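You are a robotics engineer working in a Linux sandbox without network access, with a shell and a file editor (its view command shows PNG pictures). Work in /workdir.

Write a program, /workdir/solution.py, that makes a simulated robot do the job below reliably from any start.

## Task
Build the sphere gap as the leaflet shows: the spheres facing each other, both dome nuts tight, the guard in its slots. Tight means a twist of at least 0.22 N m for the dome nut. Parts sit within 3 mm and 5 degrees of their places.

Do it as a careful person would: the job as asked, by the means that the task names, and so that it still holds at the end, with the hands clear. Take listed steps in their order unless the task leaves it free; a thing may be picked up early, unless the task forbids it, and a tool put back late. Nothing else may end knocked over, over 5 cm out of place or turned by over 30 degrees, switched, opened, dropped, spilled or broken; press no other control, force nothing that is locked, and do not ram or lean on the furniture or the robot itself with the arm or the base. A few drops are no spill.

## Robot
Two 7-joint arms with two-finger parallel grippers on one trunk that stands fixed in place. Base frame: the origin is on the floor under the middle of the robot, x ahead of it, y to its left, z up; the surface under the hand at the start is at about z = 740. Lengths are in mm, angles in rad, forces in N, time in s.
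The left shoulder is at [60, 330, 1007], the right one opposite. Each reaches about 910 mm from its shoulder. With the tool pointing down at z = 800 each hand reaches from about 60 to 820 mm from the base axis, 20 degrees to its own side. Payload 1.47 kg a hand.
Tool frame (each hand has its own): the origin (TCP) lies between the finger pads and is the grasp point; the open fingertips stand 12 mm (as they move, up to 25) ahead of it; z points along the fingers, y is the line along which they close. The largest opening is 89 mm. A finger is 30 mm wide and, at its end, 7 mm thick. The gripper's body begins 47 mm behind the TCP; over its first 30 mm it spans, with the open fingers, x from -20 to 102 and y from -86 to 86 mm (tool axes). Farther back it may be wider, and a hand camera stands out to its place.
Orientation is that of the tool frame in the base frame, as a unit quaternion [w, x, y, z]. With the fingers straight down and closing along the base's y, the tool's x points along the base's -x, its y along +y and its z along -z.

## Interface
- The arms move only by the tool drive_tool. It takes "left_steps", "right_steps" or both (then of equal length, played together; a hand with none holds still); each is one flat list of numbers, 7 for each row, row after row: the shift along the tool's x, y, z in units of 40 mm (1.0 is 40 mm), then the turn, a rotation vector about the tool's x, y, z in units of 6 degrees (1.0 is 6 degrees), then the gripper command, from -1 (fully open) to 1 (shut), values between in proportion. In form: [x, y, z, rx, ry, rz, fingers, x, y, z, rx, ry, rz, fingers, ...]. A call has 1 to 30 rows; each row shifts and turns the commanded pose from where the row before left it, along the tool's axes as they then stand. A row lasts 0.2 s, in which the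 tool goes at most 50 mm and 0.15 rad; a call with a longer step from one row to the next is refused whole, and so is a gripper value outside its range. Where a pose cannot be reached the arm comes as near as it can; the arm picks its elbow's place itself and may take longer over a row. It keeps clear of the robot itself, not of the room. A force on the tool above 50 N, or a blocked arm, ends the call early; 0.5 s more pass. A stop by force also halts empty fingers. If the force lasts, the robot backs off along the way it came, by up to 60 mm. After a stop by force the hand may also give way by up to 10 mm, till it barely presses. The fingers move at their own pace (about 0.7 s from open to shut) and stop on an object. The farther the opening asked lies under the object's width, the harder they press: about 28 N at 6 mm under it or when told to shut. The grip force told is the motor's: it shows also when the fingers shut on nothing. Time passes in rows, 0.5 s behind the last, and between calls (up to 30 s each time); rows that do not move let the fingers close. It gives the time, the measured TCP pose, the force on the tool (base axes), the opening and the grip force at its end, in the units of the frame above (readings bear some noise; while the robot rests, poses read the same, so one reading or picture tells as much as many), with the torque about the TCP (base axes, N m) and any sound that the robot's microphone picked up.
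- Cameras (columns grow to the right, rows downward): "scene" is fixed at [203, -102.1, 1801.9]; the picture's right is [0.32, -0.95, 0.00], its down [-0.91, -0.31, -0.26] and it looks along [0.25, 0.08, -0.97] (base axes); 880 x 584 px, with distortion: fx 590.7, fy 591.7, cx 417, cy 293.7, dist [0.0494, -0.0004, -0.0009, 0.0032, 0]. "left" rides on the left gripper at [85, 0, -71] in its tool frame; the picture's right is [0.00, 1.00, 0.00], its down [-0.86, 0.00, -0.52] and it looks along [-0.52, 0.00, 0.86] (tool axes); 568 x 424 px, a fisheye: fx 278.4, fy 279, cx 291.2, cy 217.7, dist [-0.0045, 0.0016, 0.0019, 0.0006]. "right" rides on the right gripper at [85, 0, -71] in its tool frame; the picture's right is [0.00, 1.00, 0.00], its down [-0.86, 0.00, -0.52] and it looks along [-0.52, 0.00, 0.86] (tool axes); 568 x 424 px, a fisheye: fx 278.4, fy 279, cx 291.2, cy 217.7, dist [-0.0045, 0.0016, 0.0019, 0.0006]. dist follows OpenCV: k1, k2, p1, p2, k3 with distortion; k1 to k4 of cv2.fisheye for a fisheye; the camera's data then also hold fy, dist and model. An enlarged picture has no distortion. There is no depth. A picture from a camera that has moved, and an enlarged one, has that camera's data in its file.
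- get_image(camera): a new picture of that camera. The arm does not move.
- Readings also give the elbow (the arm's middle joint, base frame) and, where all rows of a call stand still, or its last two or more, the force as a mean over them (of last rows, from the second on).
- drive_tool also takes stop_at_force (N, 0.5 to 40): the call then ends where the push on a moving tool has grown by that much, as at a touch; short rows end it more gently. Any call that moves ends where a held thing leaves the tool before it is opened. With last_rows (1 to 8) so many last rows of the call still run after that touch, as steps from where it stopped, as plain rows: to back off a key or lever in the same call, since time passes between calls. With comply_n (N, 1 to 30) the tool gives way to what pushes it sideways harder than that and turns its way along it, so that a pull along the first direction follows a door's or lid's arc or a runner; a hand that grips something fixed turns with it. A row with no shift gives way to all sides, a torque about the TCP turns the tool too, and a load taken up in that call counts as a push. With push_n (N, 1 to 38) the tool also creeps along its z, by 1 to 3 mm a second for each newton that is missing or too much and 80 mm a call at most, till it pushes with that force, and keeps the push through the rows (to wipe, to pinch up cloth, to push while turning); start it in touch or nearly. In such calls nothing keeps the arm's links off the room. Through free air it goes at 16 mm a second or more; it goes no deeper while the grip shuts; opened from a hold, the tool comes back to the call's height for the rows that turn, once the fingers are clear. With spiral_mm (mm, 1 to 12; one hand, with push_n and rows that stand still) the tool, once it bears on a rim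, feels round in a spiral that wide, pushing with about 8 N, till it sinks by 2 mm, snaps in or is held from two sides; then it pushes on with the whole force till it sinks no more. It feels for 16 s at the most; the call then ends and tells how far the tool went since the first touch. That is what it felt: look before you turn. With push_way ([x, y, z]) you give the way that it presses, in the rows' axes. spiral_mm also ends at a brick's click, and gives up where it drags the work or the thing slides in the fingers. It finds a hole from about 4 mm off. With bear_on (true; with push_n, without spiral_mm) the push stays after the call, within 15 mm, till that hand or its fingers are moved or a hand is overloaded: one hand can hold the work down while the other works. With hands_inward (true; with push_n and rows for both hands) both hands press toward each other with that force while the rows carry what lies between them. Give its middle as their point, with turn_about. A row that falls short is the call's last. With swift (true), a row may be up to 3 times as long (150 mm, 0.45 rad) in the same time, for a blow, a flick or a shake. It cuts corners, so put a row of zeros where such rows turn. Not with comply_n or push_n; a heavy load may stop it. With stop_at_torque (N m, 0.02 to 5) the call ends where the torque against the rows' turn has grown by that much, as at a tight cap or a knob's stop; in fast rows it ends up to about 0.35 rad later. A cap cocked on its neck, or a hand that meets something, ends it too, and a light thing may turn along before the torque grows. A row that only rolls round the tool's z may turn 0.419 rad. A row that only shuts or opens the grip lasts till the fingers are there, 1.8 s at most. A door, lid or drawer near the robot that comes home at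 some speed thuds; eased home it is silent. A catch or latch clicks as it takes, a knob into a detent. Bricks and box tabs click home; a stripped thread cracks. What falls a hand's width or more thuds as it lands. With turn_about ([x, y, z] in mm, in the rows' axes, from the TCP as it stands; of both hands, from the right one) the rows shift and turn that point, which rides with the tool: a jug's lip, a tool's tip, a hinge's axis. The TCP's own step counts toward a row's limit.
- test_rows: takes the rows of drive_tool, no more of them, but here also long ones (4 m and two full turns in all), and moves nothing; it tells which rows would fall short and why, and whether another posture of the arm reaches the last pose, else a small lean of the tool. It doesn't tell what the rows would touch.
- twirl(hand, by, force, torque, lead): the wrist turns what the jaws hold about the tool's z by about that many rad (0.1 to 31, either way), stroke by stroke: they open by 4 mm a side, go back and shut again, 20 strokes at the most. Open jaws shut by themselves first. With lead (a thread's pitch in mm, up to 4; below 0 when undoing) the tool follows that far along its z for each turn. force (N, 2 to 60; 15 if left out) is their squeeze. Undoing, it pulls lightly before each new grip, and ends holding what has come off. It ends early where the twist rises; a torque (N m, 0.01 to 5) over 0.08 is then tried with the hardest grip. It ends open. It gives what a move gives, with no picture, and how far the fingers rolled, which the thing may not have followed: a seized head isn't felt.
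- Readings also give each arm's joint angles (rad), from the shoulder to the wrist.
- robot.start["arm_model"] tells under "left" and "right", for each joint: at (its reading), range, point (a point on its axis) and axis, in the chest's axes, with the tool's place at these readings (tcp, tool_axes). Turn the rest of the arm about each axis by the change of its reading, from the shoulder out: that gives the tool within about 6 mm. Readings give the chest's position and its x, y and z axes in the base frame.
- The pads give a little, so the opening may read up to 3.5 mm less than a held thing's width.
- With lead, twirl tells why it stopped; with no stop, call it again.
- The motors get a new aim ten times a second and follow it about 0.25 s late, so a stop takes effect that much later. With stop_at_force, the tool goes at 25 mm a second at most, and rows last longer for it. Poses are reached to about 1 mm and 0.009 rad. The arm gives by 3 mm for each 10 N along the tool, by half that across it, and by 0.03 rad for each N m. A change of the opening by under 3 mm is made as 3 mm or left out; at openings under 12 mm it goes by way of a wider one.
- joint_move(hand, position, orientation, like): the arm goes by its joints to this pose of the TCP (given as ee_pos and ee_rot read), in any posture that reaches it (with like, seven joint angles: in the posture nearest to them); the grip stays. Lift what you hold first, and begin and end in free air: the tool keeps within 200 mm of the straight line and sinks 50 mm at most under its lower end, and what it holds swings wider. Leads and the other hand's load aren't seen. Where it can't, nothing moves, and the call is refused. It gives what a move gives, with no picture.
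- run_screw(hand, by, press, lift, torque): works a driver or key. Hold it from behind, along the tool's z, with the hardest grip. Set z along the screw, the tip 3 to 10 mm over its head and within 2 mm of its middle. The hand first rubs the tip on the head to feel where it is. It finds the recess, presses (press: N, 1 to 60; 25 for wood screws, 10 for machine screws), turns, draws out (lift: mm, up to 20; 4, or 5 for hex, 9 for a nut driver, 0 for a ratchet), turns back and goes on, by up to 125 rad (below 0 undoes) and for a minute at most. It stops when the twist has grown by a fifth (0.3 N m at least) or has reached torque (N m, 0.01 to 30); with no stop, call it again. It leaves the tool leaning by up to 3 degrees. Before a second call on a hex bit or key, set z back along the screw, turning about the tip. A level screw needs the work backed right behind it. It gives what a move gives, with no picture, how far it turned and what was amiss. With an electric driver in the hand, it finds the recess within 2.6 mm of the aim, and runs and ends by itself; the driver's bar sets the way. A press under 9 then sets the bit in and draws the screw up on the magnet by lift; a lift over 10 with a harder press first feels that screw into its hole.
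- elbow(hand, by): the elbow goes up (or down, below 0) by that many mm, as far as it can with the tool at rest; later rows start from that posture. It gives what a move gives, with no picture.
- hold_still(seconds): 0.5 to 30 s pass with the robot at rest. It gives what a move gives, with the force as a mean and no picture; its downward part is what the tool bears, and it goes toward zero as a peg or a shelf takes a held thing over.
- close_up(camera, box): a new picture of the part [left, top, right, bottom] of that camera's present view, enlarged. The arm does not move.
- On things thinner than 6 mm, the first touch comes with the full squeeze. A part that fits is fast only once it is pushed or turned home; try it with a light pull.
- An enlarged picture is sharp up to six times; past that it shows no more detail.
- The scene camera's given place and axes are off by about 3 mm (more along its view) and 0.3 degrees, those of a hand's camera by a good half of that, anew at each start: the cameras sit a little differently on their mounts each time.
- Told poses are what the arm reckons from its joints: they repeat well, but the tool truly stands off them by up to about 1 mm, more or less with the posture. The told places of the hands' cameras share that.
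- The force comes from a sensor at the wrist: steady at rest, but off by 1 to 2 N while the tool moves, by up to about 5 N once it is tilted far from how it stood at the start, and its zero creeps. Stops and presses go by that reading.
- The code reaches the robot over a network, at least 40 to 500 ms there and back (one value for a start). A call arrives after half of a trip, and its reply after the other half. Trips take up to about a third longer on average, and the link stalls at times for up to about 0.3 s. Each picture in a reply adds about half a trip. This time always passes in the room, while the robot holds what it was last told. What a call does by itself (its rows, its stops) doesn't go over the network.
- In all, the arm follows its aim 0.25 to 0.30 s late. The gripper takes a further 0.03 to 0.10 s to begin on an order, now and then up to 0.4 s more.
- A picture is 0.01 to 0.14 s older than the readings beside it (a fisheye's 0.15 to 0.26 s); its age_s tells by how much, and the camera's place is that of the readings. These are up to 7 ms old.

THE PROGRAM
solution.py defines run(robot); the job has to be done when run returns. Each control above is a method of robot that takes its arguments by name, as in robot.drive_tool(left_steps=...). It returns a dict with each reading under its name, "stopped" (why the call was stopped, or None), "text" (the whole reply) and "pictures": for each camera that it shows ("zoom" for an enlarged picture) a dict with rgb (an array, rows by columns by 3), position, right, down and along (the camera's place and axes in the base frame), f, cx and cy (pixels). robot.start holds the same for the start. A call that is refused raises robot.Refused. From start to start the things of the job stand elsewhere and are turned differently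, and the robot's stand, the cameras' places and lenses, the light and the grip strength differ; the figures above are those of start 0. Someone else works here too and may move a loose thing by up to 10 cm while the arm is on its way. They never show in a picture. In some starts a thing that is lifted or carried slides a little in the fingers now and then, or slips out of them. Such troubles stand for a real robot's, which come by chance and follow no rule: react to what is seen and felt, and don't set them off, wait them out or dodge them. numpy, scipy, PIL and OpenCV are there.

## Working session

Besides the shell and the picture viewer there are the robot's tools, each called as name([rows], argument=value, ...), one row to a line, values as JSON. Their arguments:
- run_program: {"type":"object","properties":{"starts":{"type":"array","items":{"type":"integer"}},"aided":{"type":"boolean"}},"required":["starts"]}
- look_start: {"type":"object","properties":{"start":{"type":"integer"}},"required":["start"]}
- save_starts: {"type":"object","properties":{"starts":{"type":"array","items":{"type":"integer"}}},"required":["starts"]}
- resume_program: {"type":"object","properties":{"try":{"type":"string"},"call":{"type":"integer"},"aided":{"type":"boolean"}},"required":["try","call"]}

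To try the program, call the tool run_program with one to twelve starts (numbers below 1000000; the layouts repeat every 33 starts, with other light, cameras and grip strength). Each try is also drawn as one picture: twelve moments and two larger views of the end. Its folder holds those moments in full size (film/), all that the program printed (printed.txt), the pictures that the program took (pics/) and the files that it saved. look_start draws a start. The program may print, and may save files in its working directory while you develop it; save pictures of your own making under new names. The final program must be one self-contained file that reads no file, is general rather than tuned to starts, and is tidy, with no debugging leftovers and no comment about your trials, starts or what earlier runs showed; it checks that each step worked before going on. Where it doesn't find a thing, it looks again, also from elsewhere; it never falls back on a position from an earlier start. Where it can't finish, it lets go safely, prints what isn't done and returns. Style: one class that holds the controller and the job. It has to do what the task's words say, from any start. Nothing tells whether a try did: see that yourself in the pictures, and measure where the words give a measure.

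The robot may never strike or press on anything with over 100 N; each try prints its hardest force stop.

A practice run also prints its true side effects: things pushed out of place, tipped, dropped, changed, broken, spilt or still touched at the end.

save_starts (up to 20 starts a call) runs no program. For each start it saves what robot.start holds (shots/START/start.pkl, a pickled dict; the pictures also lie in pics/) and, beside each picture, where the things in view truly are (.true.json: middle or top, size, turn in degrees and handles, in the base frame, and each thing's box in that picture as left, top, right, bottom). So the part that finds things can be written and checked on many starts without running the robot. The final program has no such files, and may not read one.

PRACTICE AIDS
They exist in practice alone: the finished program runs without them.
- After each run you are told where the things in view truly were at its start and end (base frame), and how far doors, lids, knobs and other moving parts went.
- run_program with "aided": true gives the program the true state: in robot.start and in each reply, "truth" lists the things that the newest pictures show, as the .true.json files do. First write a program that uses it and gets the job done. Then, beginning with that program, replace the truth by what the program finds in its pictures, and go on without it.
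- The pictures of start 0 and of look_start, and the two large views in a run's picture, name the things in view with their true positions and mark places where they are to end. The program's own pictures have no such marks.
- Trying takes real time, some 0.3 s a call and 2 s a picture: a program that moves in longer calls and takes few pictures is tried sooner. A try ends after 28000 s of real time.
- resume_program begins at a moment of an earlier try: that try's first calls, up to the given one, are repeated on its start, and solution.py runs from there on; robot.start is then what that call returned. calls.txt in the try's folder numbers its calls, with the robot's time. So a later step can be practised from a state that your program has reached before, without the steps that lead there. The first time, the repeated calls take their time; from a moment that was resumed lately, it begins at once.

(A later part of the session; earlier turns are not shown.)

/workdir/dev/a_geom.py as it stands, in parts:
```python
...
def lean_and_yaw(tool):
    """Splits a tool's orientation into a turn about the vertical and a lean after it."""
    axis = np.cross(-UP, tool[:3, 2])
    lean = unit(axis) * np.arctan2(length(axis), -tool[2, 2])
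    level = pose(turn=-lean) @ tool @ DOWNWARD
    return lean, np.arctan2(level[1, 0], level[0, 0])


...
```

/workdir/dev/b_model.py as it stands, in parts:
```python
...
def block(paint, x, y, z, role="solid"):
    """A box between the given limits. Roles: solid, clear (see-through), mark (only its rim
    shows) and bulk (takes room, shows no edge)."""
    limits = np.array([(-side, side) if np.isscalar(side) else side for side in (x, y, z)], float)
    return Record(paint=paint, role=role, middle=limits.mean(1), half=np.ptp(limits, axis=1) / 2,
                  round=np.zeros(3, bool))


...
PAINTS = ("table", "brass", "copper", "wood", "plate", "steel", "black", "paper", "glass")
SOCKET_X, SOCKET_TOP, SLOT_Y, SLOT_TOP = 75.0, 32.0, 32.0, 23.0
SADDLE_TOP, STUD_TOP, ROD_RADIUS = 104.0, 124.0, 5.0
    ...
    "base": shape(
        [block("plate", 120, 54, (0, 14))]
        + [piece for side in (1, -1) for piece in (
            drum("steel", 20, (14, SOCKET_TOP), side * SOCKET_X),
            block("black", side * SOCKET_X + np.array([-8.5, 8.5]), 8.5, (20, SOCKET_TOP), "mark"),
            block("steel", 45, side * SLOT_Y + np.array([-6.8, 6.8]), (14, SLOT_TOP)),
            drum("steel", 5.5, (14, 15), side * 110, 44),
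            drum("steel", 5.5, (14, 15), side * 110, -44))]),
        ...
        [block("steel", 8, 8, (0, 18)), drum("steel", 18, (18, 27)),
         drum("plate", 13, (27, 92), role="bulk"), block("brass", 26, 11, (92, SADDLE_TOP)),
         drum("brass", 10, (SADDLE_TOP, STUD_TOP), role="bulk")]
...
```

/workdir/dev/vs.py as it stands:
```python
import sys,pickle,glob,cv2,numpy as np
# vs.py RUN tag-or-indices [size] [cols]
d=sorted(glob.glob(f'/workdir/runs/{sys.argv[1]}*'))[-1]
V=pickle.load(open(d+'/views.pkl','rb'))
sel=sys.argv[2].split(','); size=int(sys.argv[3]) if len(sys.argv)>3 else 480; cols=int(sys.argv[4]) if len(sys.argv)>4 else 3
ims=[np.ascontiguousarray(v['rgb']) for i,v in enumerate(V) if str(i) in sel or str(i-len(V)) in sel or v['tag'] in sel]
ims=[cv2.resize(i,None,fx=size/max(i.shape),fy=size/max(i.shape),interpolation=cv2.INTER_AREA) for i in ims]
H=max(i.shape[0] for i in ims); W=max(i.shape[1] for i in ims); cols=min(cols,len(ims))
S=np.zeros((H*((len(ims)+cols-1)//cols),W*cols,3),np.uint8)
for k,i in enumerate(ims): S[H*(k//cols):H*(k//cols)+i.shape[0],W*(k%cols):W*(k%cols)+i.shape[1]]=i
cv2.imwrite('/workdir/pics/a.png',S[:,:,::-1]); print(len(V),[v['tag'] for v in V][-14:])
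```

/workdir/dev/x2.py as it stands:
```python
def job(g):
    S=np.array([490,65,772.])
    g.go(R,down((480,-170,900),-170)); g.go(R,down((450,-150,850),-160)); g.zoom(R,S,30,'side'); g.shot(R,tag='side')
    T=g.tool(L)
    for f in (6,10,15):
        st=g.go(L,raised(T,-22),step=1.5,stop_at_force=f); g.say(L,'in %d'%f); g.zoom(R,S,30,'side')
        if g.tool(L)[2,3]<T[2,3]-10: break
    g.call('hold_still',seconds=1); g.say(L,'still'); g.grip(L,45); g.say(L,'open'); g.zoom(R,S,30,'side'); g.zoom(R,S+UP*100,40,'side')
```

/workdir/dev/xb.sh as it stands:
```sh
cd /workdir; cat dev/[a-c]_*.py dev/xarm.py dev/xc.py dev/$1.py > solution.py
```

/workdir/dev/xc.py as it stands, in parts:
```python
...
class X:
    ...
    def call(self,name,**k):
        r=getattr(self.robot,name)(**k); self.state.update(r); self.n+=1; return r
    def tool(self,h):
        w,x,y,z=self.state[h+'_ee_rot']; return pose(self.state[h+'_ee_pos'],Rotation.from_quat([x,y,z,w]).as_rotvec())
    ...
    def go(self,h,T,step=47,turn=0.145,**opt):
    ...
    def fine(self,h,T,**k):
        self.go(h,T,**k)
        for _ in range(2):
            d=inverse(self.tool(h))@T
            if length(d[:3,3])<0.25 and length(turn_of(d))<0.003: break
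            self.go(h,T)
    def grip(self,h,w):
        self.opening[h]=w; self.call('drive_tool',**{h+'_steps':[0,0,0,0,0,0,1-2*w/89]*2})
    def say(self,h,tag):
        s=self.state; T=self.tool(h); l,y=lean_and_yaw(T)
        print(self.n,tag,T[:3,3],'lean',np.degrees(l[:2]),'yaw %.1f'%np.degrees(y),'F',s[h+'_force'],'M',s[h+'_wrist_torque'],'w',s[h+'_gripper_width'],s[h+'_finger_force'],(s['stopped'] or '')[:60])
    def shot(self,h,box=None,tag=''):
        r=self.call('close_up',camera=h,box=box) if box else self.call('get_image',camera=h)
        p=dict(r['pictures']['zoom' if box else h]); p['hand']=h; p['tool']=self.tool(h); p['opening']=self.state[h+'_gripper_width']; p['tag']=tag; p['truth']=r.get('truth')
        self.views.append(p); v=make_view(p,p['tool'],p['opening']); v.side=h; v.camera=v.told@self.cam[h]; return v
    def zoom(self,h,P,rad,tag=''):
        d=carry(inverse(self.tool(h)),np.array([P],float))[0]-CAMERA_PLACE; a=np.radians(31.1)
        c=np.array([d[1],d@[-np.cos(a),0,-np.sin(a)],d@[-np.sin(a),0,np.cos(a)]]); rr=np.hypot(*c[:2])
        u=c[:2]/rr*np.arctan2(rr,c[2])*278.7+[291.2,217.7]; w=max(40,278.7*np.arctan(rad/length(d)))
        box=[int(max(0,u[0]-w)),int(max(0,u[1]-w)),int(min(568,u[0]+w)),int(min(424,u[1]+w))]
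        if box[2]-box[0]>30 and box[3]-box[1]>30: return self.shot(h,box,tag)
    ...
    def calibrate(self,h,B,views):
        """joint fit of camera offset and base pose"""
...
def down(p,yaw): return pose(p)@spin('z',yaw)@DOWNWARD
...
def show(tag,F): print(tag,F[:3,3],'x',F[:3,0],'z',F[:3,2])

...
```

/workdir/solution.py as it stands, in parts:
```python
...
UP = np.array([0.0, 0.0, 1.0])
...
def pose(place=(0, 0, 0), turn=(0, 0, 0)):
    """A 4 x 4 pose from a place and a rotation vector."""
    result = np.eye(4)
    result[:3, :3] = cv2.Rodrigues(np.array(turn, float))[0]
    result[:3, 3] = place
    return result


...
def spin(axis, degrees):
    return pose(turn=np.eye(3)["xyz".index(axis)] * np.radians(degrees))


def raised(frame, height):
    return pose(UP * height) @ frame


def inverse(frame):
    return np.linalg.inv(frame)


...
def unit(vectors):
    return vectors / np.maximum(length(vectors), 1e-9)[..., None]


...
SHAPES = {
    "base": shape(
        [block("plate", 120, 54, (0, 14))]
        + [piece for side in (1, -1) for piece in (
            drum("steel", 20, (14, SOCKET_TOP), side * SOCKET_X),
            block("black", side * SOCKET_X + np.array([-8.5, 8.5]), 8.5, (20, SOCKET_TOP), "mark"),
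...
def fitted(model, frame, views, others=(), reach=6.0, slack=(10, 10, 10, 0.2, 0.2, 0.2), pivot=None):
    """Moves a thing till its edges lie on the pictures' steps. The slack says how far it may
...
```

View /workdir/pics/a.png

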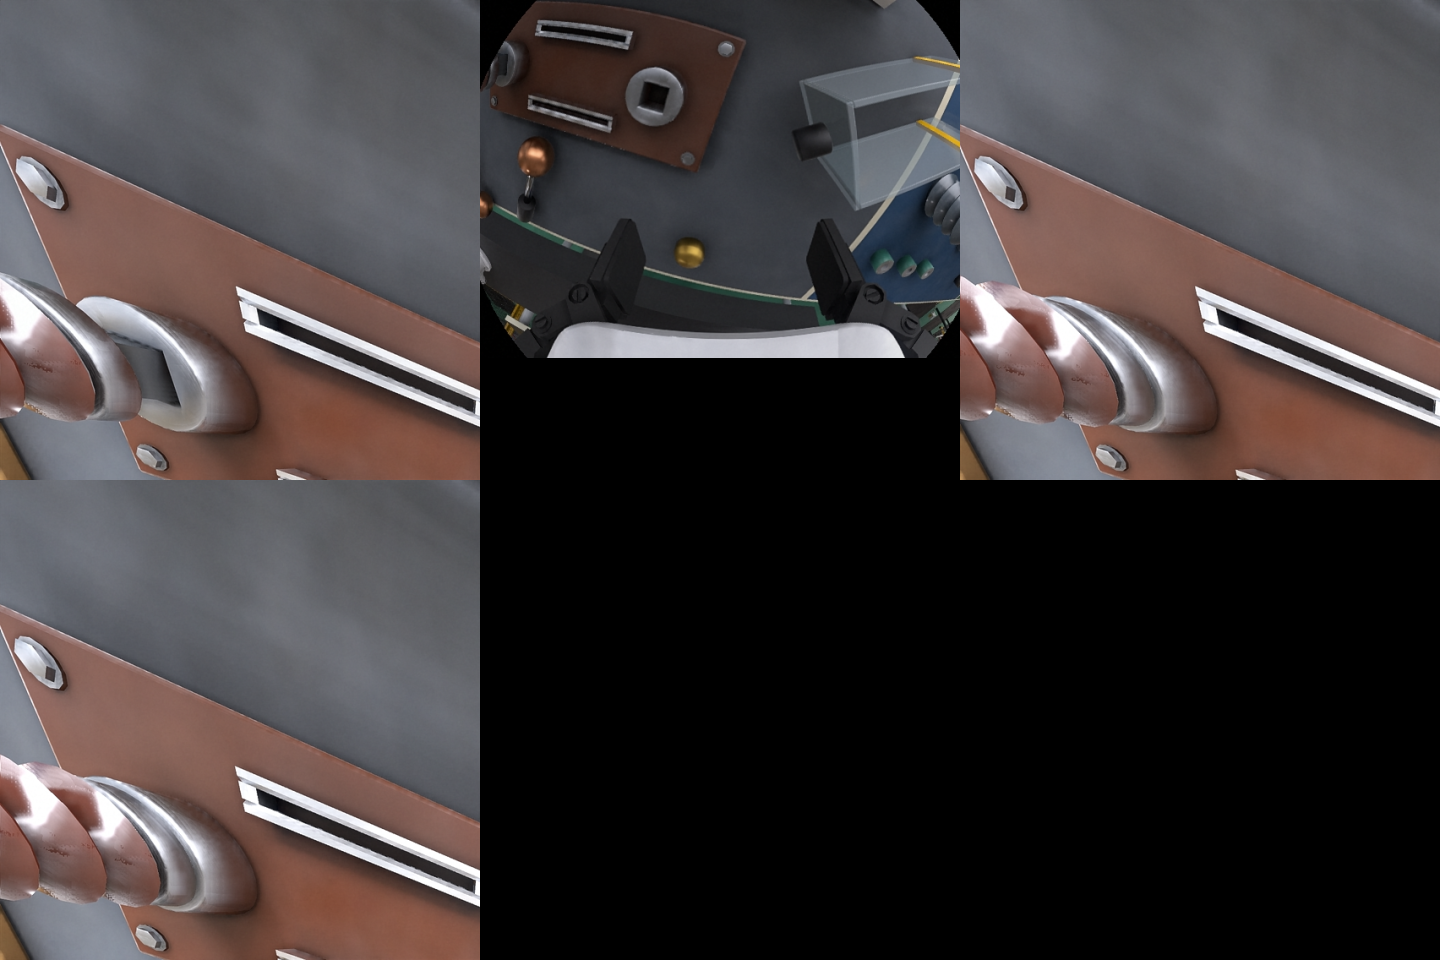

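```bash
cd /workdir
cat > dev/x3.py <<'E'
def touch(g,h,p,yaw,tag,up=12):
    g.go(h,down((p[0],p[1],900),yaw)); g.fine(h,down((p[0],p[1],p[2]+25.1+up),yaw))
    g.go(h,down((p[0],p[1],p[2]+25.1-4),yaw),step=1,stop_at_force=4)
    g.call('drive_tool',**{h+'_steps':[0,0,0,0,0,0,1]*4},push_n=6); g.call('hold_still',seconds=0.6)
    print('touch',tag,round(g.tool(h)[2,3]-25.1,2),g.state[h+'_force'])
    g.go(h,down((p[0],p[1],900),yaw))
def job(g):
    g.cam[L]=pose((-0.8,-2.87,-1),np.radians([-0.4,0.17,0.12]))
    T=g.tool(L); g.go(L,raised(T,-26),step=1.5,stop_at_force=8); g.say(L,'in'); g.grip(L,45); g.go(L,raised(T,50)); g.grip(L,0)
    touch(g,L,(490,65,880),90,'stud') if 0 else None
    for p,yaw,tag in [((490,-10,754),90,'plate'),((490,-85,772),90,'socket'),((458,-10,763),90,'slot'),((400,-70,740),90,'table'),((575,-40,740),90,'table')]: touch(g,L,p,yaw,tag)
    g.grip(L,50)
    F=pose((362,45,757))@spin('z',-23)@spin('y',86)@pose((0,0,-4.5)); V=[]
    for yaw in (247,157):
        g.fine(L,down((330,58,900),yaw)); V.append(g.zoom(L,[362,45,757],80,'el'))
    F,met=fitted(SHAPES['electrode'],F,V,slack=(3,3,3,.1,.1,.001)); show('el',F); print(met)
    z=F[:3,2]; y=unit(np.cross(-UP,z)); E=np.eye(4); E[:3,0]=z; E[:3,1]=y; E[:3,2]=np.cross(z,y); E[:3,3]=F[:3,3]-45*z
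    T=E@pose((0,0,-16)); g.fine(L,raised(T,30)); g.fine(L,T,step=10); g.zoom(L,F[:3,3],70,'around')
    g.grip(L,0); g.say(L,'gripped'); held=inverse(g.tool(L))@F; show('held0',held)
    g.go(L,raised(T,50),step=15); g.call('hold_still',seconds=1); g.say(L,'lifted')
    v=g.zoom(L,(g.tool(L)@held)[:3,3]+z*15,70,'held'); g.shot(L,tag='held')
    F2,met=fitted(SHAPES['electrode'],g.tool(L)@held,[v],slack=(3,3,3,.1,.1,.001)); held=inverse(g.tool(L))@F2; show('held1',held); print(met)
    g.go(L,raised(T,170),step=25)
    # place
    z=held[:3,2]; y=unit(np.cross([0,0,1],z)); K=np.eye(4); K[:3,0]=z; K[:3,1]=y; K[:3,2]=np.cross(z,y); K[:3,3]=held[:3,3]
    T=down((489.6,65.3,756+109),90)@inverse(K)
    g.go(L,raised(T,50),step=25); g.fine(L,raised(T,26)); g.say(L,'over'); v=g.zoom(L,[490,50,880],60,'over')
    F2,met=fitted(SHAPES['electrode'],g.tool(L)@held,[v],slack=(3,3,3,.1,.1,.001)); show('held2',inverse(g.tool(L))@F2); print(met)
    g.go(L,raised(T,-4),step=1.5,stop_at_force=4); g.say(L,'in'); print('short',g.tool(L)[2,3]-T[2,3]); g.zoom(L,[490,50,865],60,'in')
E
sh dev/xb.sh x3
```

```text
(no output)
```

resume_program(try="009_start2", call=41)

```text
start 2: the program ran to its end; ended at 152 s after 73 calls; force stops 0; side effects: gap sphere0 is still touched; picture: runs/011_start2/film.png
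truly, at the start (base frame, mm): electrode post middle [583.0, 100.0, 802.0], turned 162.0 degrees; sphere electrode middle [362.0, 45.0, 757.0], turned -23.0 degrees; electrode post middle [450.0, 285.0, 812.0], turned -69.0 degrees; sphere electrode middle [327.0, 180.0, 761.0], turned -160.0 degrees; spark guard middle [518.0, -235.0, 824.0], turned -74.0 degrees; dome nut middle [336.0, -149.0, 752.0], turned -148.0 degrees; dome nut middle [361.0, -339.0, 752.0], turned -29.0 degrees; electrode holder middle [431.0, 238.0, 760.0], turned -94.0 degrees; arrester housing middle [510.0, -420.0, 791.0], turned -90.0 degrees; varistor middle [390.0, -400.0, 751.0], turned -90.0 degrees; leaflet middle [724.0, -10.0, 873.0], turned -90.0 degrees; varistor middle [390.0, -470.0, 751.0], turned -90.0 degrees; varistor middle [510.0, -520.0, 751.0], turned -90.0 degrees
truly, at the end (base frame, mm): electrode post middle [490.0, 66.0, 818.0], turned 90.0 degrees; sphere electrode middle [491.0, 63.0, 867.0], turned -90.0 degrees; electrode post middle [450.0, 285.0, 812.0], turned -69.0 degrees; sphere electrode middle [327.0, 180.0, 761.0], turned -160.0 degrees; spark guard middle [518.0, -235.0, 824.0], turned -74.0 degrees; dome nut middle [336.0, -149.0, 752.0], turned -148.0 degrees; dome nut middle [361.0, -339.0, 752.0], turned -29.0 degrees; electrode holder middle [431.0, 238.0, 760.0], turned -94.0 degrees; leaflet middle [724.0, -10.0, 873.0], turned -90.0 degrees; arrester housing middle [510.0, -420.0, 791.0], turned -90.0 degrees; varistor middle [390.0, -400.0, 751.0], turned -90.0 degrees; varistor middle [390.0, -470.0, 751.0], turned -90.0 degrees; varistor middle [390.0, -540.0, 751.0], turned -90.0 degrees; varistor middle [510.0, -520.0, 751.0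], turned -90.0 degrees
1 in [490.   66.2 873.6] lean [-0.25  0.57] yaw 90.6 F [-1.4, -0.4, 4.9] M [0.05, 0.22, 0.0] w 23.9 28.3 
touch plate 754.8 [-1.6, 0.2, 6.3]
touch socket 773.5 [-3.0, 2.6, 6.9]
touch slot 762.2 [-2.5, 2.2, 6.4]
touch table 739.3 [-0.3, 1.6, 6.5]
touch table 739.4 [-3.3, 2.3, 7.0]
el [358.06  45.63 756.32] x [ 0.06 -0.03 -1.  ] z [ 0.92 -0.39  0.07]
0.5658643941142912
61 gripped [315.9  63.5 770.3] lean [-1.57 -3.07] yaw 156.8 F [0.0, 0.1, -0.4] M [0.0, 0.02, 0.0] w 23.9 28.0 
held0 [44.87 -0.25 16.7 ] x [ 0.01 -0.    1.  ] z [ 1.   -0.   -0.01]
63 lifted [315.   64.  818.4] lean [-1.37 -3.35] yaw 157.3 F [0.3, 0.2, -0.8] M [-0.03, 0.1, -0.01] w 23.9 27.6 
held1 [46.56 -0.09 14.52] x [-0. -0.  1.] z [ 1.   -0.01  0.  ]
0.6589465563828866
70 over [488.7 112.  904.5] lean [-0.41  0.08] yaw 89.8 F [0.1, 0.5, -1.0] M [-0.02, 0.01, 0.0] w 23.9 27.9 
held2 [47.28 -0.65 14.14] x [-0.01 -0.    1.  ] z [1.   0.   0.01]
0.7303909543232309
72 in [490.7 111.4 883.6] lean [-0.4   0.08] yaw 89.7 F [0.0, 0.0, 0.1] M [-0.02, 0.03, -0.01] w 23.9 28.0 stopped in row 17 (left hand): the force on the tool changed
short 4.16467695457618
```

```bash
cd /workdir && python3 dev/vs.py 011 around,held,over,in 568
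```

```text
7 ['el', 'el', 'around', 'held', 'held', 'over', 'in']
```

View /workdir/pics/a.png

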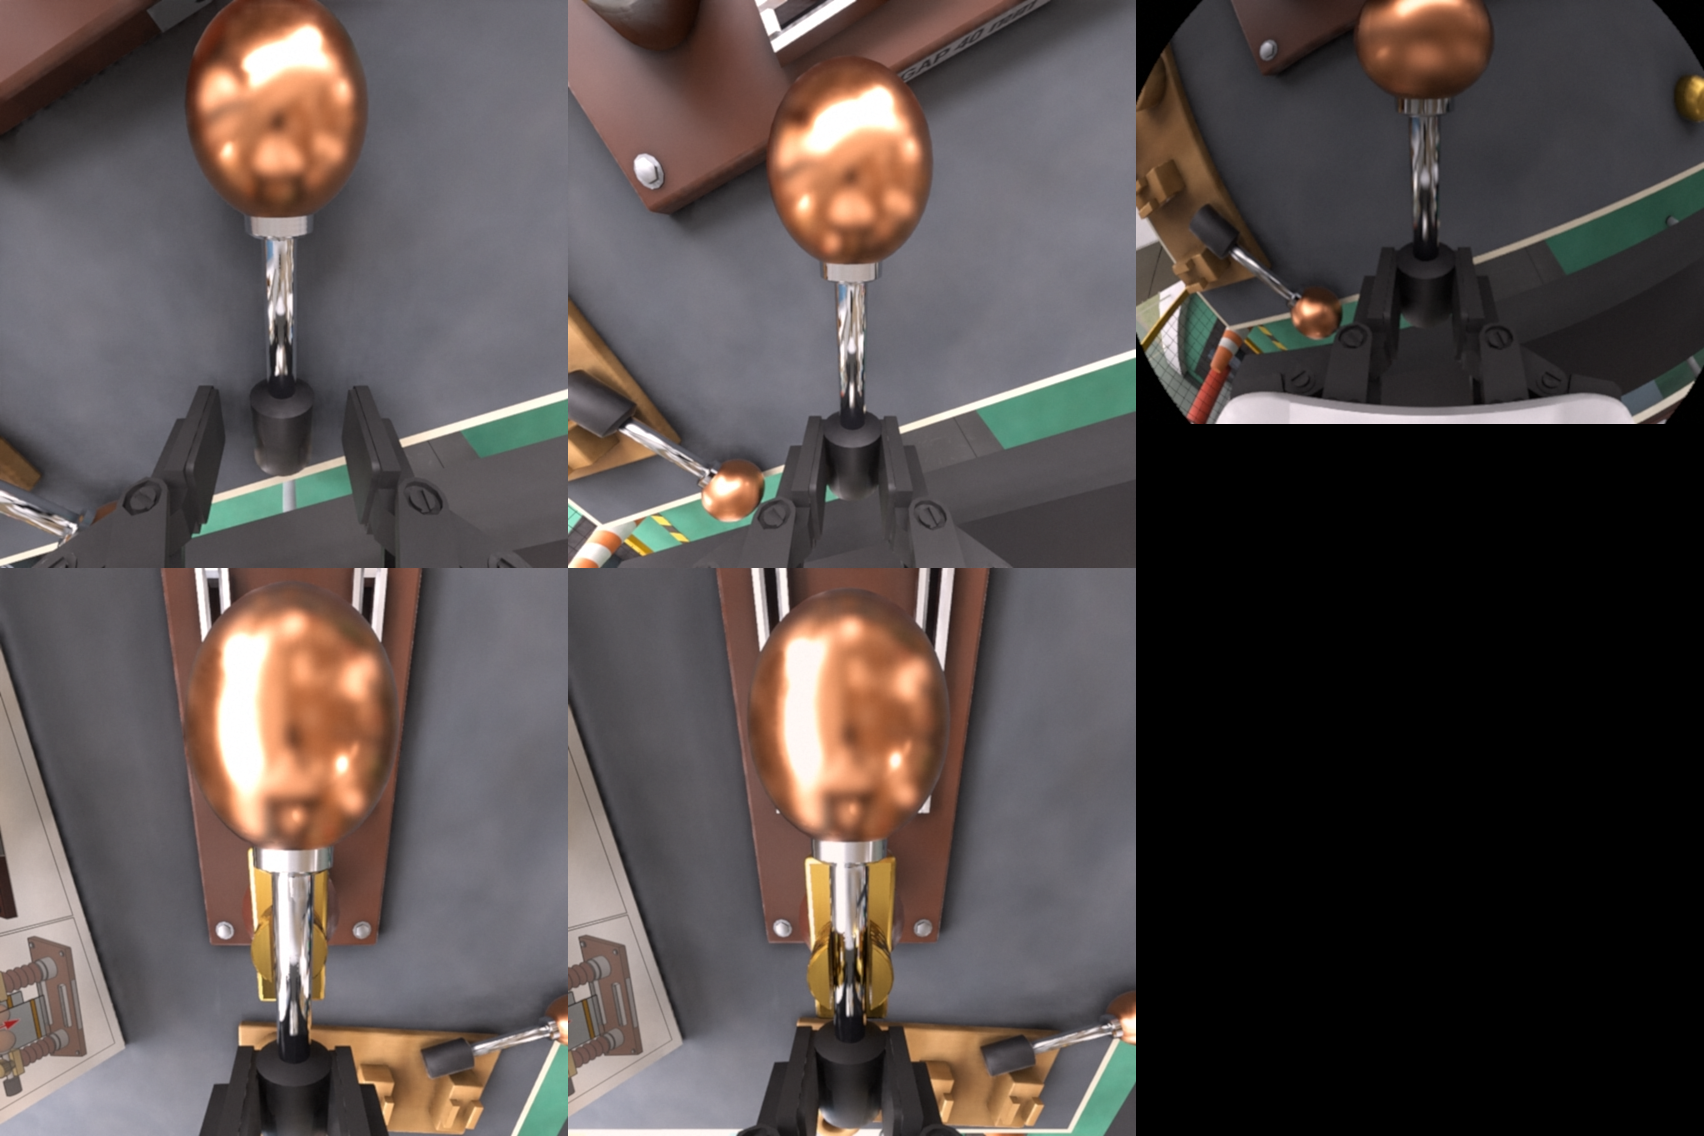

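```bash
cd /workdir && python3 - <<'E'
p='/workdir/dev/b_model.py'; s=open(p).read()
s=s.replace('75.0, 32.0, 32.0, 23.0','75.0, 34.0, 32.0, 25.0').replace('54, (0, 14))','54, (0, 16))').replace('(14, SOCKET_TOP)','(16, SOCKET_TOP)').replace('(14, SLOT_TOP)','(16, SLOT_TOP)').replace('(14, 15)','(16, 17)').replace('block("brass", 26, 11,','block("brass", 26, 12,')
open(p,'w').write(s)
E
tail -2 runs/011_start2/calls.txt
cat > dev/x4.py <<'E'
def job(g):
    g.cam[L]=pose((-0.8,-2.87,2),np.radians([-0.4,0.17,0.12]))
    T=pose((0,-2,0))@g.tool(L); g.go(L,raised(T,1)); g.go(L,raised(T,-8),step=1,stop_at_force=4); g.say(L,'down')
    T=raised(g.tool(L),0.7); g.go(L,T)
    for d in (8,-8):
        g.go(L,pose((0,d,0))@T,step=0.7,stop_at_force=3); g.say(L,'side'); g.zoom(L,[490,50,865],45,'in')
    g.go(L,T); g.go(L,raised(T,-8),step=1,stop_at_force=3); g.say(L,'down'); g.grip(L,50); g.zoom(L,[490,50,865],60,'in'); g.go(L,raised(T,90)); g.zoom(L,[490,65,865],70,'in')
    F=pose((336,-149,740)); V=[]
    g.go(L,down((336,-149,970),90))
    for yaw in (90,0):
        g.fine(L,down((336,-149,860),yaw)); V.append(g.zoom(L,[336,-149,752],35,'nut'))
    F,met=fitted(SHAPES['nut'],F,V,slack=(3,3,1,.01,.01,.001)); show('nut',F); print(met)
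    T=down(F[:3,3]+UP*(24.8+6),0); g.fine(L,raised(T,30)); g.fine(L,T,step=10); g.zoom(L,F[:3,3]+UP*12,35,'around')
    g.grip(L,0); g.say(L,'gripped'); held=inverse(g.tool(L))@F; show('held0',held)
    g.go(L,raised(T,160),step=25); g.call('hold_still',seconds=1); g.say(L,'lifted')
    v=g.zoom(L,(g.tool(L)@held)[:3,3],40,'held')
    F2,met=fitted(SHAPES['nut'],g.tool(L)@held,[v],slack=(3,3,3,.03,.03,.001)); show('held1',inverse(g.tool(L))@F2); print(met)
    T=down((490,65.3,880+30.8),180); g.go(L,raised(T,20),step=25); g.fine(L,raised(T,8)); g.zoom(L,[490,65,880],40,'over')
    g.go(L,raised(T,-8),step=1,stop_at_force=4); g.say(L,'on'); g.zoom(L,[490,65,880],40,'over')
E
sh dev/xb.sh x4
```

```text
113 152.1 s drive_tool
114 152.2 s close_up
```

resume_program(try="011_start2", call=114)

```text
start 2: the program ran to its end; ended at 202 s after 40 calls; force stops 0; side effects: gap nut0 is still touched; picture: runs/012_start2/film.png
truly, at the start (base frame, mm): electrode post middle [583.0, 100.0, 802.0], turned 162.0 degrees; sphere electrode middle [362.0, 45.0, 757.0], turned -23.0 degrees; electrode post middle [450.0, 285.0, 812.0], turned -69.0 degrees; sphere electrode middle [327.0, 180.0, 761.0], turned -160.0 degrees; spark guard middle [518.0, -235.0, 824.0], turned -74.0 degrees; dome nut middle [336.0, -149.0, 752.0], turned -148.0 degrees; dome nut middle [361.0, -339.0, 752.0], turned -29.0 degrees; electrode holder middle [431.0, 238.0, 760.0], turned -94.0 degrees; arrester housing middle [510.0, -420.0, 791.0], turned -90.0 degrees; varistor middle [390.0, -400.0, 751.0], turned -90.0 degrees; leaflet middle [724.0, -10.0, 873.0], turned -90.0 degrees; varistor middle [390.0, -470.0, 751.0], turned -90.0 degrees; varistor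 middle [510.0, -520.0, 751.0], turned -90.0 degrees
truly, at the end (base frame, mm): electrode post middle [490.0, 65.0, 818.0], turned 90.0 degrees; sphere electrode middle [490.0, 61.0, 867.0], turned -91.0 degrees; electrode post middle [450.0, 285.0, 812.0], turned -69.0 degrees; sphere electrode middle [327.0, 180.0, 761.0], turned -160.0 degrees; spark guard middle [518.0, -235.0, 824.0], turned -74.0 degrees; dome nut middle [490.0, 65.0, 888.0], turned 33.0 degrees; dome nut middle [361.0, -339.0, 752.0], turned -29.0 degrees; electrode holder middle [431.0, 238.0, 760.0], turned -94.0 degrees; leaflet middle [724.0, -10.0, 873.0], turned -90.0 degrees; arrester housing middle [510.0, -420.0, 791.0], turned -90.0 degrees; varistor middle [390.0, -400.0, 751.0], turned -90.0 degrees; varistor middle [390.0, -470.0, 751.0], turned -90.0 degrees; varistor middle [390.0, -540.0, 751.0], turned -90.0 degrees; varistor middle [510.0, -520.0, 751.0], turned -90.0 degrees
2 down [490.9 109.6 883.8] lean [-0.32  0.  ] yaw 89.7 F [-0.5, 0.3, -0.1] M [0.0, 0.01, -0.01] w 23.9 28.1 stopped in row 4 (left hand): the force on the tool changed 
4 side [490.8 115.3 884.7] lean [-0.49  0.  ] yaw 89.7 F [-0.2, -0.5, -0.3] M [-0.06, 0.01, -0.01] w 23.9 27.6 stopped in row 12 (left hand): the force on the tool changed
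6 side [490.5 106.  884.9] lean [ 0.24 -0.24] yaw 89.8 F [0.2, 1.2, -0.2] M [-0.01, 0.04, 0.0] w 23.5 28.4 stopped in row 16 (left hand): the force on the tool changed
9 down [491.1 109.2 883.8] lean [-0.32  0.  ] yaw 89.2 F [-0.2, 0.3, 0.2] M [0.0, 0.06, -0.01] w 23.5 27.6 stopped in row 4 (left hand): the force on the tool changed 
nut [ 335.52 -150.16  739.04] x [ 1. -0.  0.] z [-0. -0.  1.]
0.6754880327404726
30 gripped [ 335.9 -150.2  769.8] lean [-0.23  0.11] yaw -0.1 F [0.4, 0.2, 0.0] M [-0.1, 0.03, 0.01] w 33.2 27.6 
held0 [ 0.32  0.16 30.76] x [-1.    0.   -0.01] z [ 0.01 -0.01 -1.  ]
32 lifted [ 335.3 -149.9  930.4] lean [-0.11  0.11] yaw -0.0 F [0.1, 0.4, -1.4] M [-0.06, 0.02, 0.01] w 33.2 28.1 
held1 [-0.47 -2.08 30.93] x [-1.    0.   -0.04] z [ 0.04 -0.   -1.  ]
0.7049183588263376
39 on [489.3  65.1 906. ] lean [0.23 0.  ] yaw -179.9 F [0.2, 0.1, -0.1] M [0.0, 0.06, 0.01] w 33.2 28.0 stopped in row 16 (left hand): the force on the tool changed
```

```bash
cd /workdir && python3 dev/vs.py 012 in,around,held,over 400 4; tail -1 runs/012*/calls.txt
```

```text
10 ['in', 'in', 'in', 'in', 'nut', 'nut', 'around', 'held', 'over', 'over']
154 201.8 s close_up
```

View /workdir/pics/a.png

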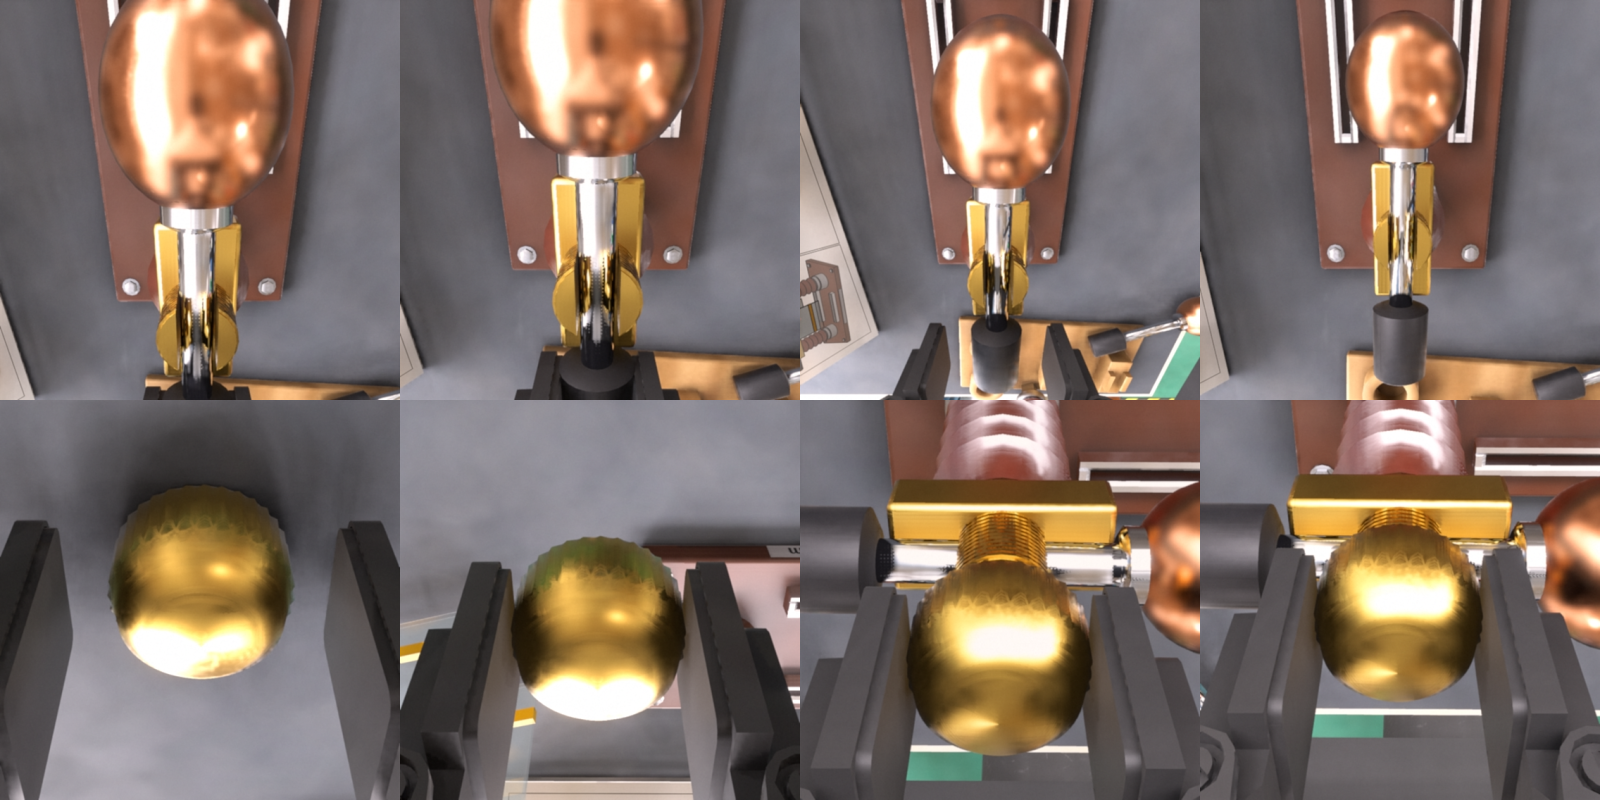

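```bash
cd /workdir && cat > dev/x5.py <<'E'
def job(g):
    T=g.tool(L); g.grip(L,42); g.say(L,'open'); g.go(L,raised(T,2)); g.zoom(L,[490,65,880],40,'a')
    for k in range(4):
        r=g.call('twirl',hand=L,by=8,force=15,torque=0.3,lead=1.5); g.opening[L]=g.state['left_gripper_width']; g.say(L,'twirl'); print(r['text'][:330].replace('\n',' | ')); print([k for k in r if not k.startswith(('left','right'))], r['t']); g.zoom(L,[490,65,880],40,'a')
        if r['stopped']: break
    print(r['text'][-400:])
E
sh dev/xb.sh x5
```

```text
(no output)
```

resume_program(try="012_start2", call=154)

```text
start 2: the program ran to its end; ended at 291 s after 9 calls; force stops 0; side effects: none; picture: runs/013_start2/film.png
truly, at the start (base frame, mm): electrode post middle [583.0, 100.0, 802.0], turned 162.0 degrees; sphere electrode middle [362.0, 45.0, 757.0], turned -23.0 degrees; electrode post middle [450.0, 285.0, 812.0], turned -69.0 degrees; sphere electrode middle [327.0, 180.0, 761.0], turned -160.0 degrees; spark guard middle [518.0, -235.0, 824.0], turned -74.0 degrees; dome nut middle [336.0, -149.0, 752.0], turned -148.0 degrees; dome nut middle [361.0, -339.0, 752.0], turned -29.0 degrees; electrode holder middle [431.0, 238.0, 760.0], turned -94.0 degrees; arrester housing middle [510.0, -420.0, 791.0], turned -90.0 degrees; varistor middle [390.0, -400.0, 751.0], turned -90.0 degrees; leaflet middle [724.0, -10.0, 873.0], turned -90.0 degrees; varistor middle [390.0, -470.0, 751.0], turned -90.0 degrees; varistor middle [510.0, -520.0, 751.0], turned -90.0 degrees
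truly, at the end (base frame, mm): electrode post middle [490.0, 65.0, 818.0], turned 88.0 degrees; sphere electrode middle [490.0, 60.0, 867.0], turned -93.0 degrees; electrode post middle [450.0, 285.0, 812.0], turned -69.0 degrees; sphere electrode middle [327.0, 180.0, 761.0], turned -160.0 degrees; spark guard middle [518.0, -235.0, 824.0], turned -74.0 degrees; dome nut middle [490.0, 65.0, 884.0], turned 32.0 degrees; dome nut middle [361.0, -339.0, 752.0], turned -29.0 degrees; electrode holder middle [431.0, 238.0, 760.0], turned -94.0 degrees; leaflet middle [724.0, -10.0, 873.0], turned -90.0 degrees; arrester housing middle [510.0, -420.0, 791.0], turned -90.0 degrees; varistor middle [390.0, -400.0, 751.0], turned -90.0 degrees; varistor middle [390.0, -470.0, 751.0], turned -90.0 degrees; varistor middle [390.0, -540.0, 751.0], turned -90.0 degrees; varistor middle [510.0, -520.0, 751.0], turned -90.0 degrees
1 open [489.2  65.2 906. ] lean [-0.46  0.23] yaw -179.9 F [0.0, 0.0, -0.2] M [0.0, 0.0, 0.01] w 42.0 0.1 
4 twirl [488.6  63.6 906.1] lean [ 0.57 -1.02] yaw 81.4 F [0.1, 0.5, 0.0] M [-0.08, 0.02, 0.01] w 50.8 0.0 
t: 234.0 | left_ee_pos: [488.6, 63.6, 906.1] | left_ee_rot: [0.01, -0.652, 0.758, -0.002] | left_force: [0.1, 0.5, 0.0] | left_mean force: [0.33, 0.47, -0.27] | left_wrist_torque: [-0.08, 0.02, 0.01] | left_gripper_width: 50.8 | left_finger_force: 0.0 | left_joint angles: [0.48, 0.175, 0.087, 2.012, -0.042, 0.948, -1.131] | left_elbow: [148.1, 27
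['stopped', 'text', 't', 'chest position', 'chest axes', 'fingers rolled', 'strokes', 'pictures'] 234.0
6 twirl [488.   62.9 906.1] lean [ 1.97 -1.57] yaw 163.2 F [-0.1, 0.2, -0.1] M [-0.04, -0.02, 0.01] w 50.8 0.1 
t: 273.9 | left_ee_pos: [488.0, 62.9, 906.1] | left_ee_rot: [-0.019, 0.989, -0.146, 0.011] | left_force: [-0.1, 0.2, -0.1] | left_mean force: [0.08, 0.3, -0.03] | left_wrist_torque: [-0.04, -0.02, 0.01] | left_gripper_width: 50.8 | left_finger_force: 0.1 | left_joint angles: [0.456, 0.178, 0.124, 2.009, -0.079, 0.955, 0.33] | left_elbow: [149.9, 
['stopped', 'text', 't', 'chest position', 'chest axes', 'fingers rolled', 'strokes', 'pictures'] 273.9
8 twirl [487.2  62.6 910.8] lean [ 1.78 -2.01] yaw 43.0 F [-0.1, 0.3, -0.1] M [-0.05, -0.02, 0.01] w 50.0 0.0 the twist at the wrist rose to the torque asked for
t: 291.3 | left_ee_pos: [487.2, 62.6, 910.8] | left_ee_rot: [0.022, -0.366, 0.93, 0.008] | left_force: [-0.1, 0.3, -0.1] | left_mean force: [-0.13, 0.41, -0.17] | left_wrist_torque: [-0.05, -0.02, 0.01] | left_gripper_width: 50.0 | left_finger_force: 0.0 | left_joint angles: [0.267, 0.171, 0.325, 2.012, -0.122, 0.958, -1.737] | left_elbow: [150.8
['stopped', 'text', 't', 'chest position', 'chest axes', 'fingers rolled', 'strokes', 'pictures'] 291.3
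 -0.15]
right_wrist_torque: [0.07, 0.09, 0.0]
right_gripper_width: 88.8
right_finger_force: 0.2
right_joint angles: [0.763, -0.641, -0.689, 2.145, -0.394, 1.518, -1.374]
right_elbow: [-20.2, -452.9, 1265.9]
chest position: [0.1, -0.1, 1006.9]
chest axes: [[1.0, 0.0, 0.0], [0.0, 1.0, 0.0], [0.0, 0.0, 1.0]]
fingers rolled: 2.391
strokes: 3
stopped: the twist at the wrist rose to the torque asked for
```

```bash
cd /workdir && python3 dev/vs.py 013 a 400 4; tail -1 runs/013*/calls.txt
```

```text
4 ['a', 'a', 'a', 'a']
163 291.4 s close_up
```

View /workdir/pics/a.png

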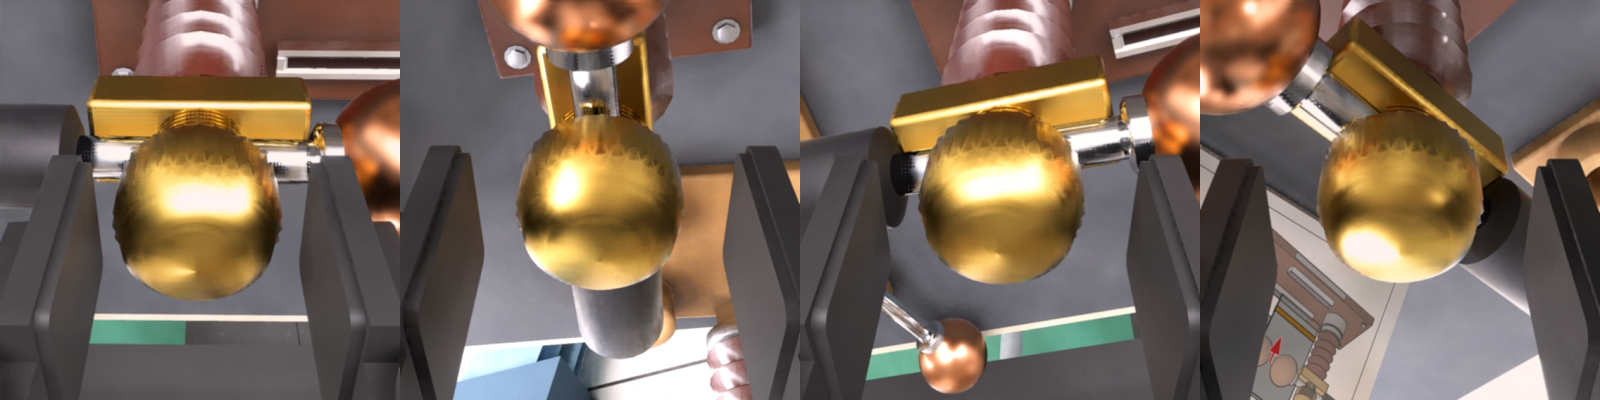

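```bash
cd /workdir && cat > dev/x6.py <<'E'
def roll(g,h,ang,step,lead=0,**k):
    n=int(np.ceil(abs(ang)/step)); row=[0,0,lead*ang/n/360/40,0,0,ang/n/6,1-2*g.opening[h]/89]
    r=g.call('drive_tool',**{h+'_steps':row*n},**k); return r['stopped']
def job(g):
    T=g.tool(L); g.grip(L,44); P=T[:3,3]+UP*2; tot=0
    for k in range(8):
        g.fine(L,down(P,290)); g.grip(L,0); g.say(L,'grip'); y0=lean_and_yaw(g.tool(L))[1]
        st=roll(g,L,270,15,1.5,stop_at_torque=0.1); g.say(L,'turned'); 
        if st: print(st,g.state.get('text')[-200:].replace('\n','|')); break
        g.grip(L,44); P=P-UP*1.5*0.75; roll(g,L,-270,23)
    for k in range(14):
        roll(g,L,4,2,1.5); s=g.state; print('yaw %.1f'%np.degrees(lean_and_yaw(g.tool(L))[1]),s['left_wrist_torque'],s['left_force'],s.get('sound'),[l for l in s['text'].split('\n') if 'sound' in l or 'hear' in l])
    g.zoom(L,[490,65,880],40,'a'); g.grip(L,44); g.say(L,'open'); g.zoom(L,[490,65,880],40,'a')
E
sh dev/xb.sh x6
```

```text
(no output)
```

resume_program(try="012_start2", call=154)

```text
start 2: the program ran to its end; ended at 274 s after 44 calls; force stops 0; side effects: none; picture: runs/014_start2/film.png
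truly, at the start (base frame, mm): electrode post middle [583.0, 100.0, 802.0], turned 162.0 degrees; sphere electrode middle [362.0, 45.0, 757.0], turned -23.0 degrees; electrode post middle [450.0, 285.0, 812.0], turned -69.0 degrees; sphere electrode middle [327.0, 180.0, 761.0], turned -160.0 degrees; spark guard middle [518.0, -235.0, 824.0], turned -74.0 degrees; dome nut middle [336.0, -149.0, 752.0], turned -148.0 degrees; dome nut middle [361.0, -339.0, 752.0], turned -29.0 degrees; electrode holder middle [431.0, 238.0, 760.0], turned -94.0 degrees; arrester housing middle [510.0, -420.0, 791.0], turned -90.0 degrees; varistor middle [390.0, -400.0, 751.0], turned -90.0 degrees; leaflet middle [724.0, -10.0, 873.0], turned -90.0 degrees; varistor middle [390.0, -470.0, 751.0], turned -90.0 degrees; varistor middle [510.0, -520.0, 751.0], turned -90.0 degrees
truly, at the end (base frame, mm): electrode post middle [490.0, 65.0, 818.0], turned 87.0 degrees; sphere electrode middle [490.0, 61.0, 867.0], turned -93.0 degrees; electrode post middle [450.0, 285.0, 812.0], turned -69.0 degrees; sphere electrode middle [327.0, 180.0, 761.0], turned -160.0 degrees; spark guard middle [518.0, -235.0, 824.0], turned -74.0 degrees; dome nut middle [490.0, 65.0, 884.0], turned 30.0 degrees; dome nut middle [361.0, -339.0, 752.0], turned -29.0 degrees; electrode holder middle [431.0, 238.0, 760.0], turned -94.0 degrees; leaflet middle [724.0, -10.0, 873.0], turned -90.0 degrees; arrester housing middle [510.0, -420.0, 791.0], turned -90.0 degrees; varistor middle [390.0, -400.0, 751.0], turned -90.0 degrees; varistor middle [390.0, -470.0, 751.0], turned -90.0 degrees; varistor middle [390.0, -540.0, 751.0], turned -90.0 degrees; varistor middle [510.0, -520.0, 751.0],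 turned -90.0 degrees
5 grip [489.   64.3 908.5] lean [ 0.09 -0.07] yaw -69.6 F [0.4, 0.6, -0.2] M [-0.1, 0.01, 0.01] w 33.6 28.3 
6 turned [489.5  64.4 907.8] lean [ 0.02 -0.11] yaw 20.1 F [1.6, 1.0, 2.5] M [-0.04, 0.09, 0.05] w 33.6 28.1 
12 grip [489.2  65.  906.9] lean [-0.25  0.04] yaw -70.2 F [0.3, 0.3, -0.2] M [-0.04, 0.07, 0.0] w 33.6 28.3 
13 turned [489.5  64.7 905.9] lean [-0.23 -0.04] yaw 20.0 F [-0.3, 0.6, 2.9] M [-0.04, 0.04, 0.04] w 33.6 27.8 
19 grip [489.4  65.2 906. ] lean [-0.6   0.14] yaw -70.0 F [0.4, 0.2, -0.4] M [-0.06, 0.04, 0.01] w 33.6 27.6 
20 turned [489.3  65.1 904.9] lean [-0.15  0.21] yaw 20.0 F [0.1, 0.5, -0.3] M [0.06, 0.03, 0.04] w 33.6 28.1 
26 grip [489.1  64.8 904.5] lean [-0.29 -0.22] yaw -70.0 F [0.3, 0.5, -0.4] M [-0.11, 0.04, 0.01] w 33.6 27.8 
27 turned [488.8  64.8 903.4] lean [-0.17  0.19] yaw 28.0 F [0.9, 0.3, 1.3] M [-0.06, 0.0, -0.05] w 33.6 27.8 stopped in row 18 (left hand): the torque grew by the amount
stopped in row 18 (left hand): the torque grew by the amount asked; the commanded pose is now the measured one tion: [0.1, -0.1, 1006.9]|chest axes: [[1.0, 0.0, 0.0], [0.0, 1.0, 0.0], [0.0, 0.0, 1.0]]|stopped in row 18 (left hand): the torque grew by the amount asked; the commanded pose is now the measured one
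yaw 24.4 [0.01, 0.02, 0.04] [0.8, -0.3, 0.0] None []
yaw 21.0 [-0.08, 0.05, 0.42] [0.8, 0.0, 0.0] None []
yaw 16.9 [-0.11, -0.01, 0.39] [0.1, 0.1, 0.0] None []
yaw 12.6 [-0.04, 0.02, 0.3] [0.2, 0.4, -0.1] None []
yaw 8.7 [-0.09, 0.0, 0.29] [0.0, 0.6, -0.1] None []
yaw 4.5 [-0.09, 0.08, 0.2] [0.4, 0.7, 0.2] None []
yaw 0.6 [-0.03, 0.03, 0.13] [0.2, 0.0, 0.1] None []
yaw -3.1 [-0.13, -0.01, 0.33] [0.0, 0.4, -0.1] None []
yaw -6.9 [-0.08, 0.02, 0.43] [0.2, 0.2, 0.1] None []
yaw -11.1 [-0.05, 0.01, 0.31] [0.0, 0.3, -0.1] None []
yaw -15.5 [-0.03, -0.01, 0.25] [-0.1, 0.0, -0.1] None []
yaw -19.5 [-0.03, 0.01, 0.22] [0.0, -0.1, -0.1] None []
yaw -23.3 [-0.05, -0.01, 0.16] [-0.1, 0.2, -0.3] None []
yaw -27.3 [0.0, 0.02, 0.4] [0.1, -0.2, -0.1] None []
43 open [489.6  65.1 903.4] lean [-0.14  0.39] yaw -27.9 F [0.2, 0.3, 0.0] M [-0.05, 0.03, 0.01] w 44.1 0.0
```

```bash
cd /workdir
tail -1 runs/014*/calls.txt; cat > dev/x7.py <<'E'
def job(g):
    g.go(L,raised(g.tool(L),150)); g.go(L,down((400,400,1075),0)); V=[]
    for yaw in (-10,-100,-190,-280):
        g.fine(R,down((470,-40,1030),yaw)); V.append(g.zoom(R,[490,-10,760],135,'base'))
    B=g.calibrate(R,pose((490,-10,740))@spin('z',90),V)
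    F=pose((518,-235,740))@spin('z',-74); V=[]
    for yaw in (-164,-74):
        g.fine(R,down((518,-235,990),yaw)); V.append(g.zoom(R,[518,-235,830],90,'guard'))
    F,met=fitted(SHAPES['guard'],F,V,slack=(3,3,1,.01,.01,.1)); show('guard',F); print(met)
    T=F@down((0,0,145),0); g.fine(R,raised(T,40)); g.fine(R,T,step=10); g.zoom(R,F[:3,3]+UP*100,70,'around')
    g.grip(R,0); g.say(R,'gripped'); held=inverse(g.tool(R))@F; show('held0',held)
    g.go(R,raised(T,170),step=25); g.call('hold_still',seconds=1); g.say(R,'lifted')
    v=g.zoom(R,(g.tool(R)@held)[:3,3]+UP*100,70,'held')
    F2,met=fitted(SHAPES['guard'],g.tool(R)@held,[v],slack=(3,3,3,.03,.03,.03)); show('held1',inverse(g.tool(R))@F2); print(met)
    T=B@pose((0,0,16))@spin('z',180)@inverse(held); g.go(R,raised(T,155),step=25); g.fine(R,raised(T,15),step=20); g.say(R,'over'); v=g.zoom(R,[490,-10,820],80,'over')
    F2,met=fitted(SHAPES['guard'],g.tool(R)@held,[v],slack=(3,3,3,.03,.03,.03)); show('held2',inverse(g.tool(R))@F2); print(met)
    g.go(R,raised(T,-4),step=1.5,stop_at_force=6); g.say(R,'in'); print('short',g.tool(R)[2,3]-T[2,3]); g.zoom(R,[490,-10,770],50,'in')
E
sh dev/xb.sh x7
```

```text
198 273.7 s close_up
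```

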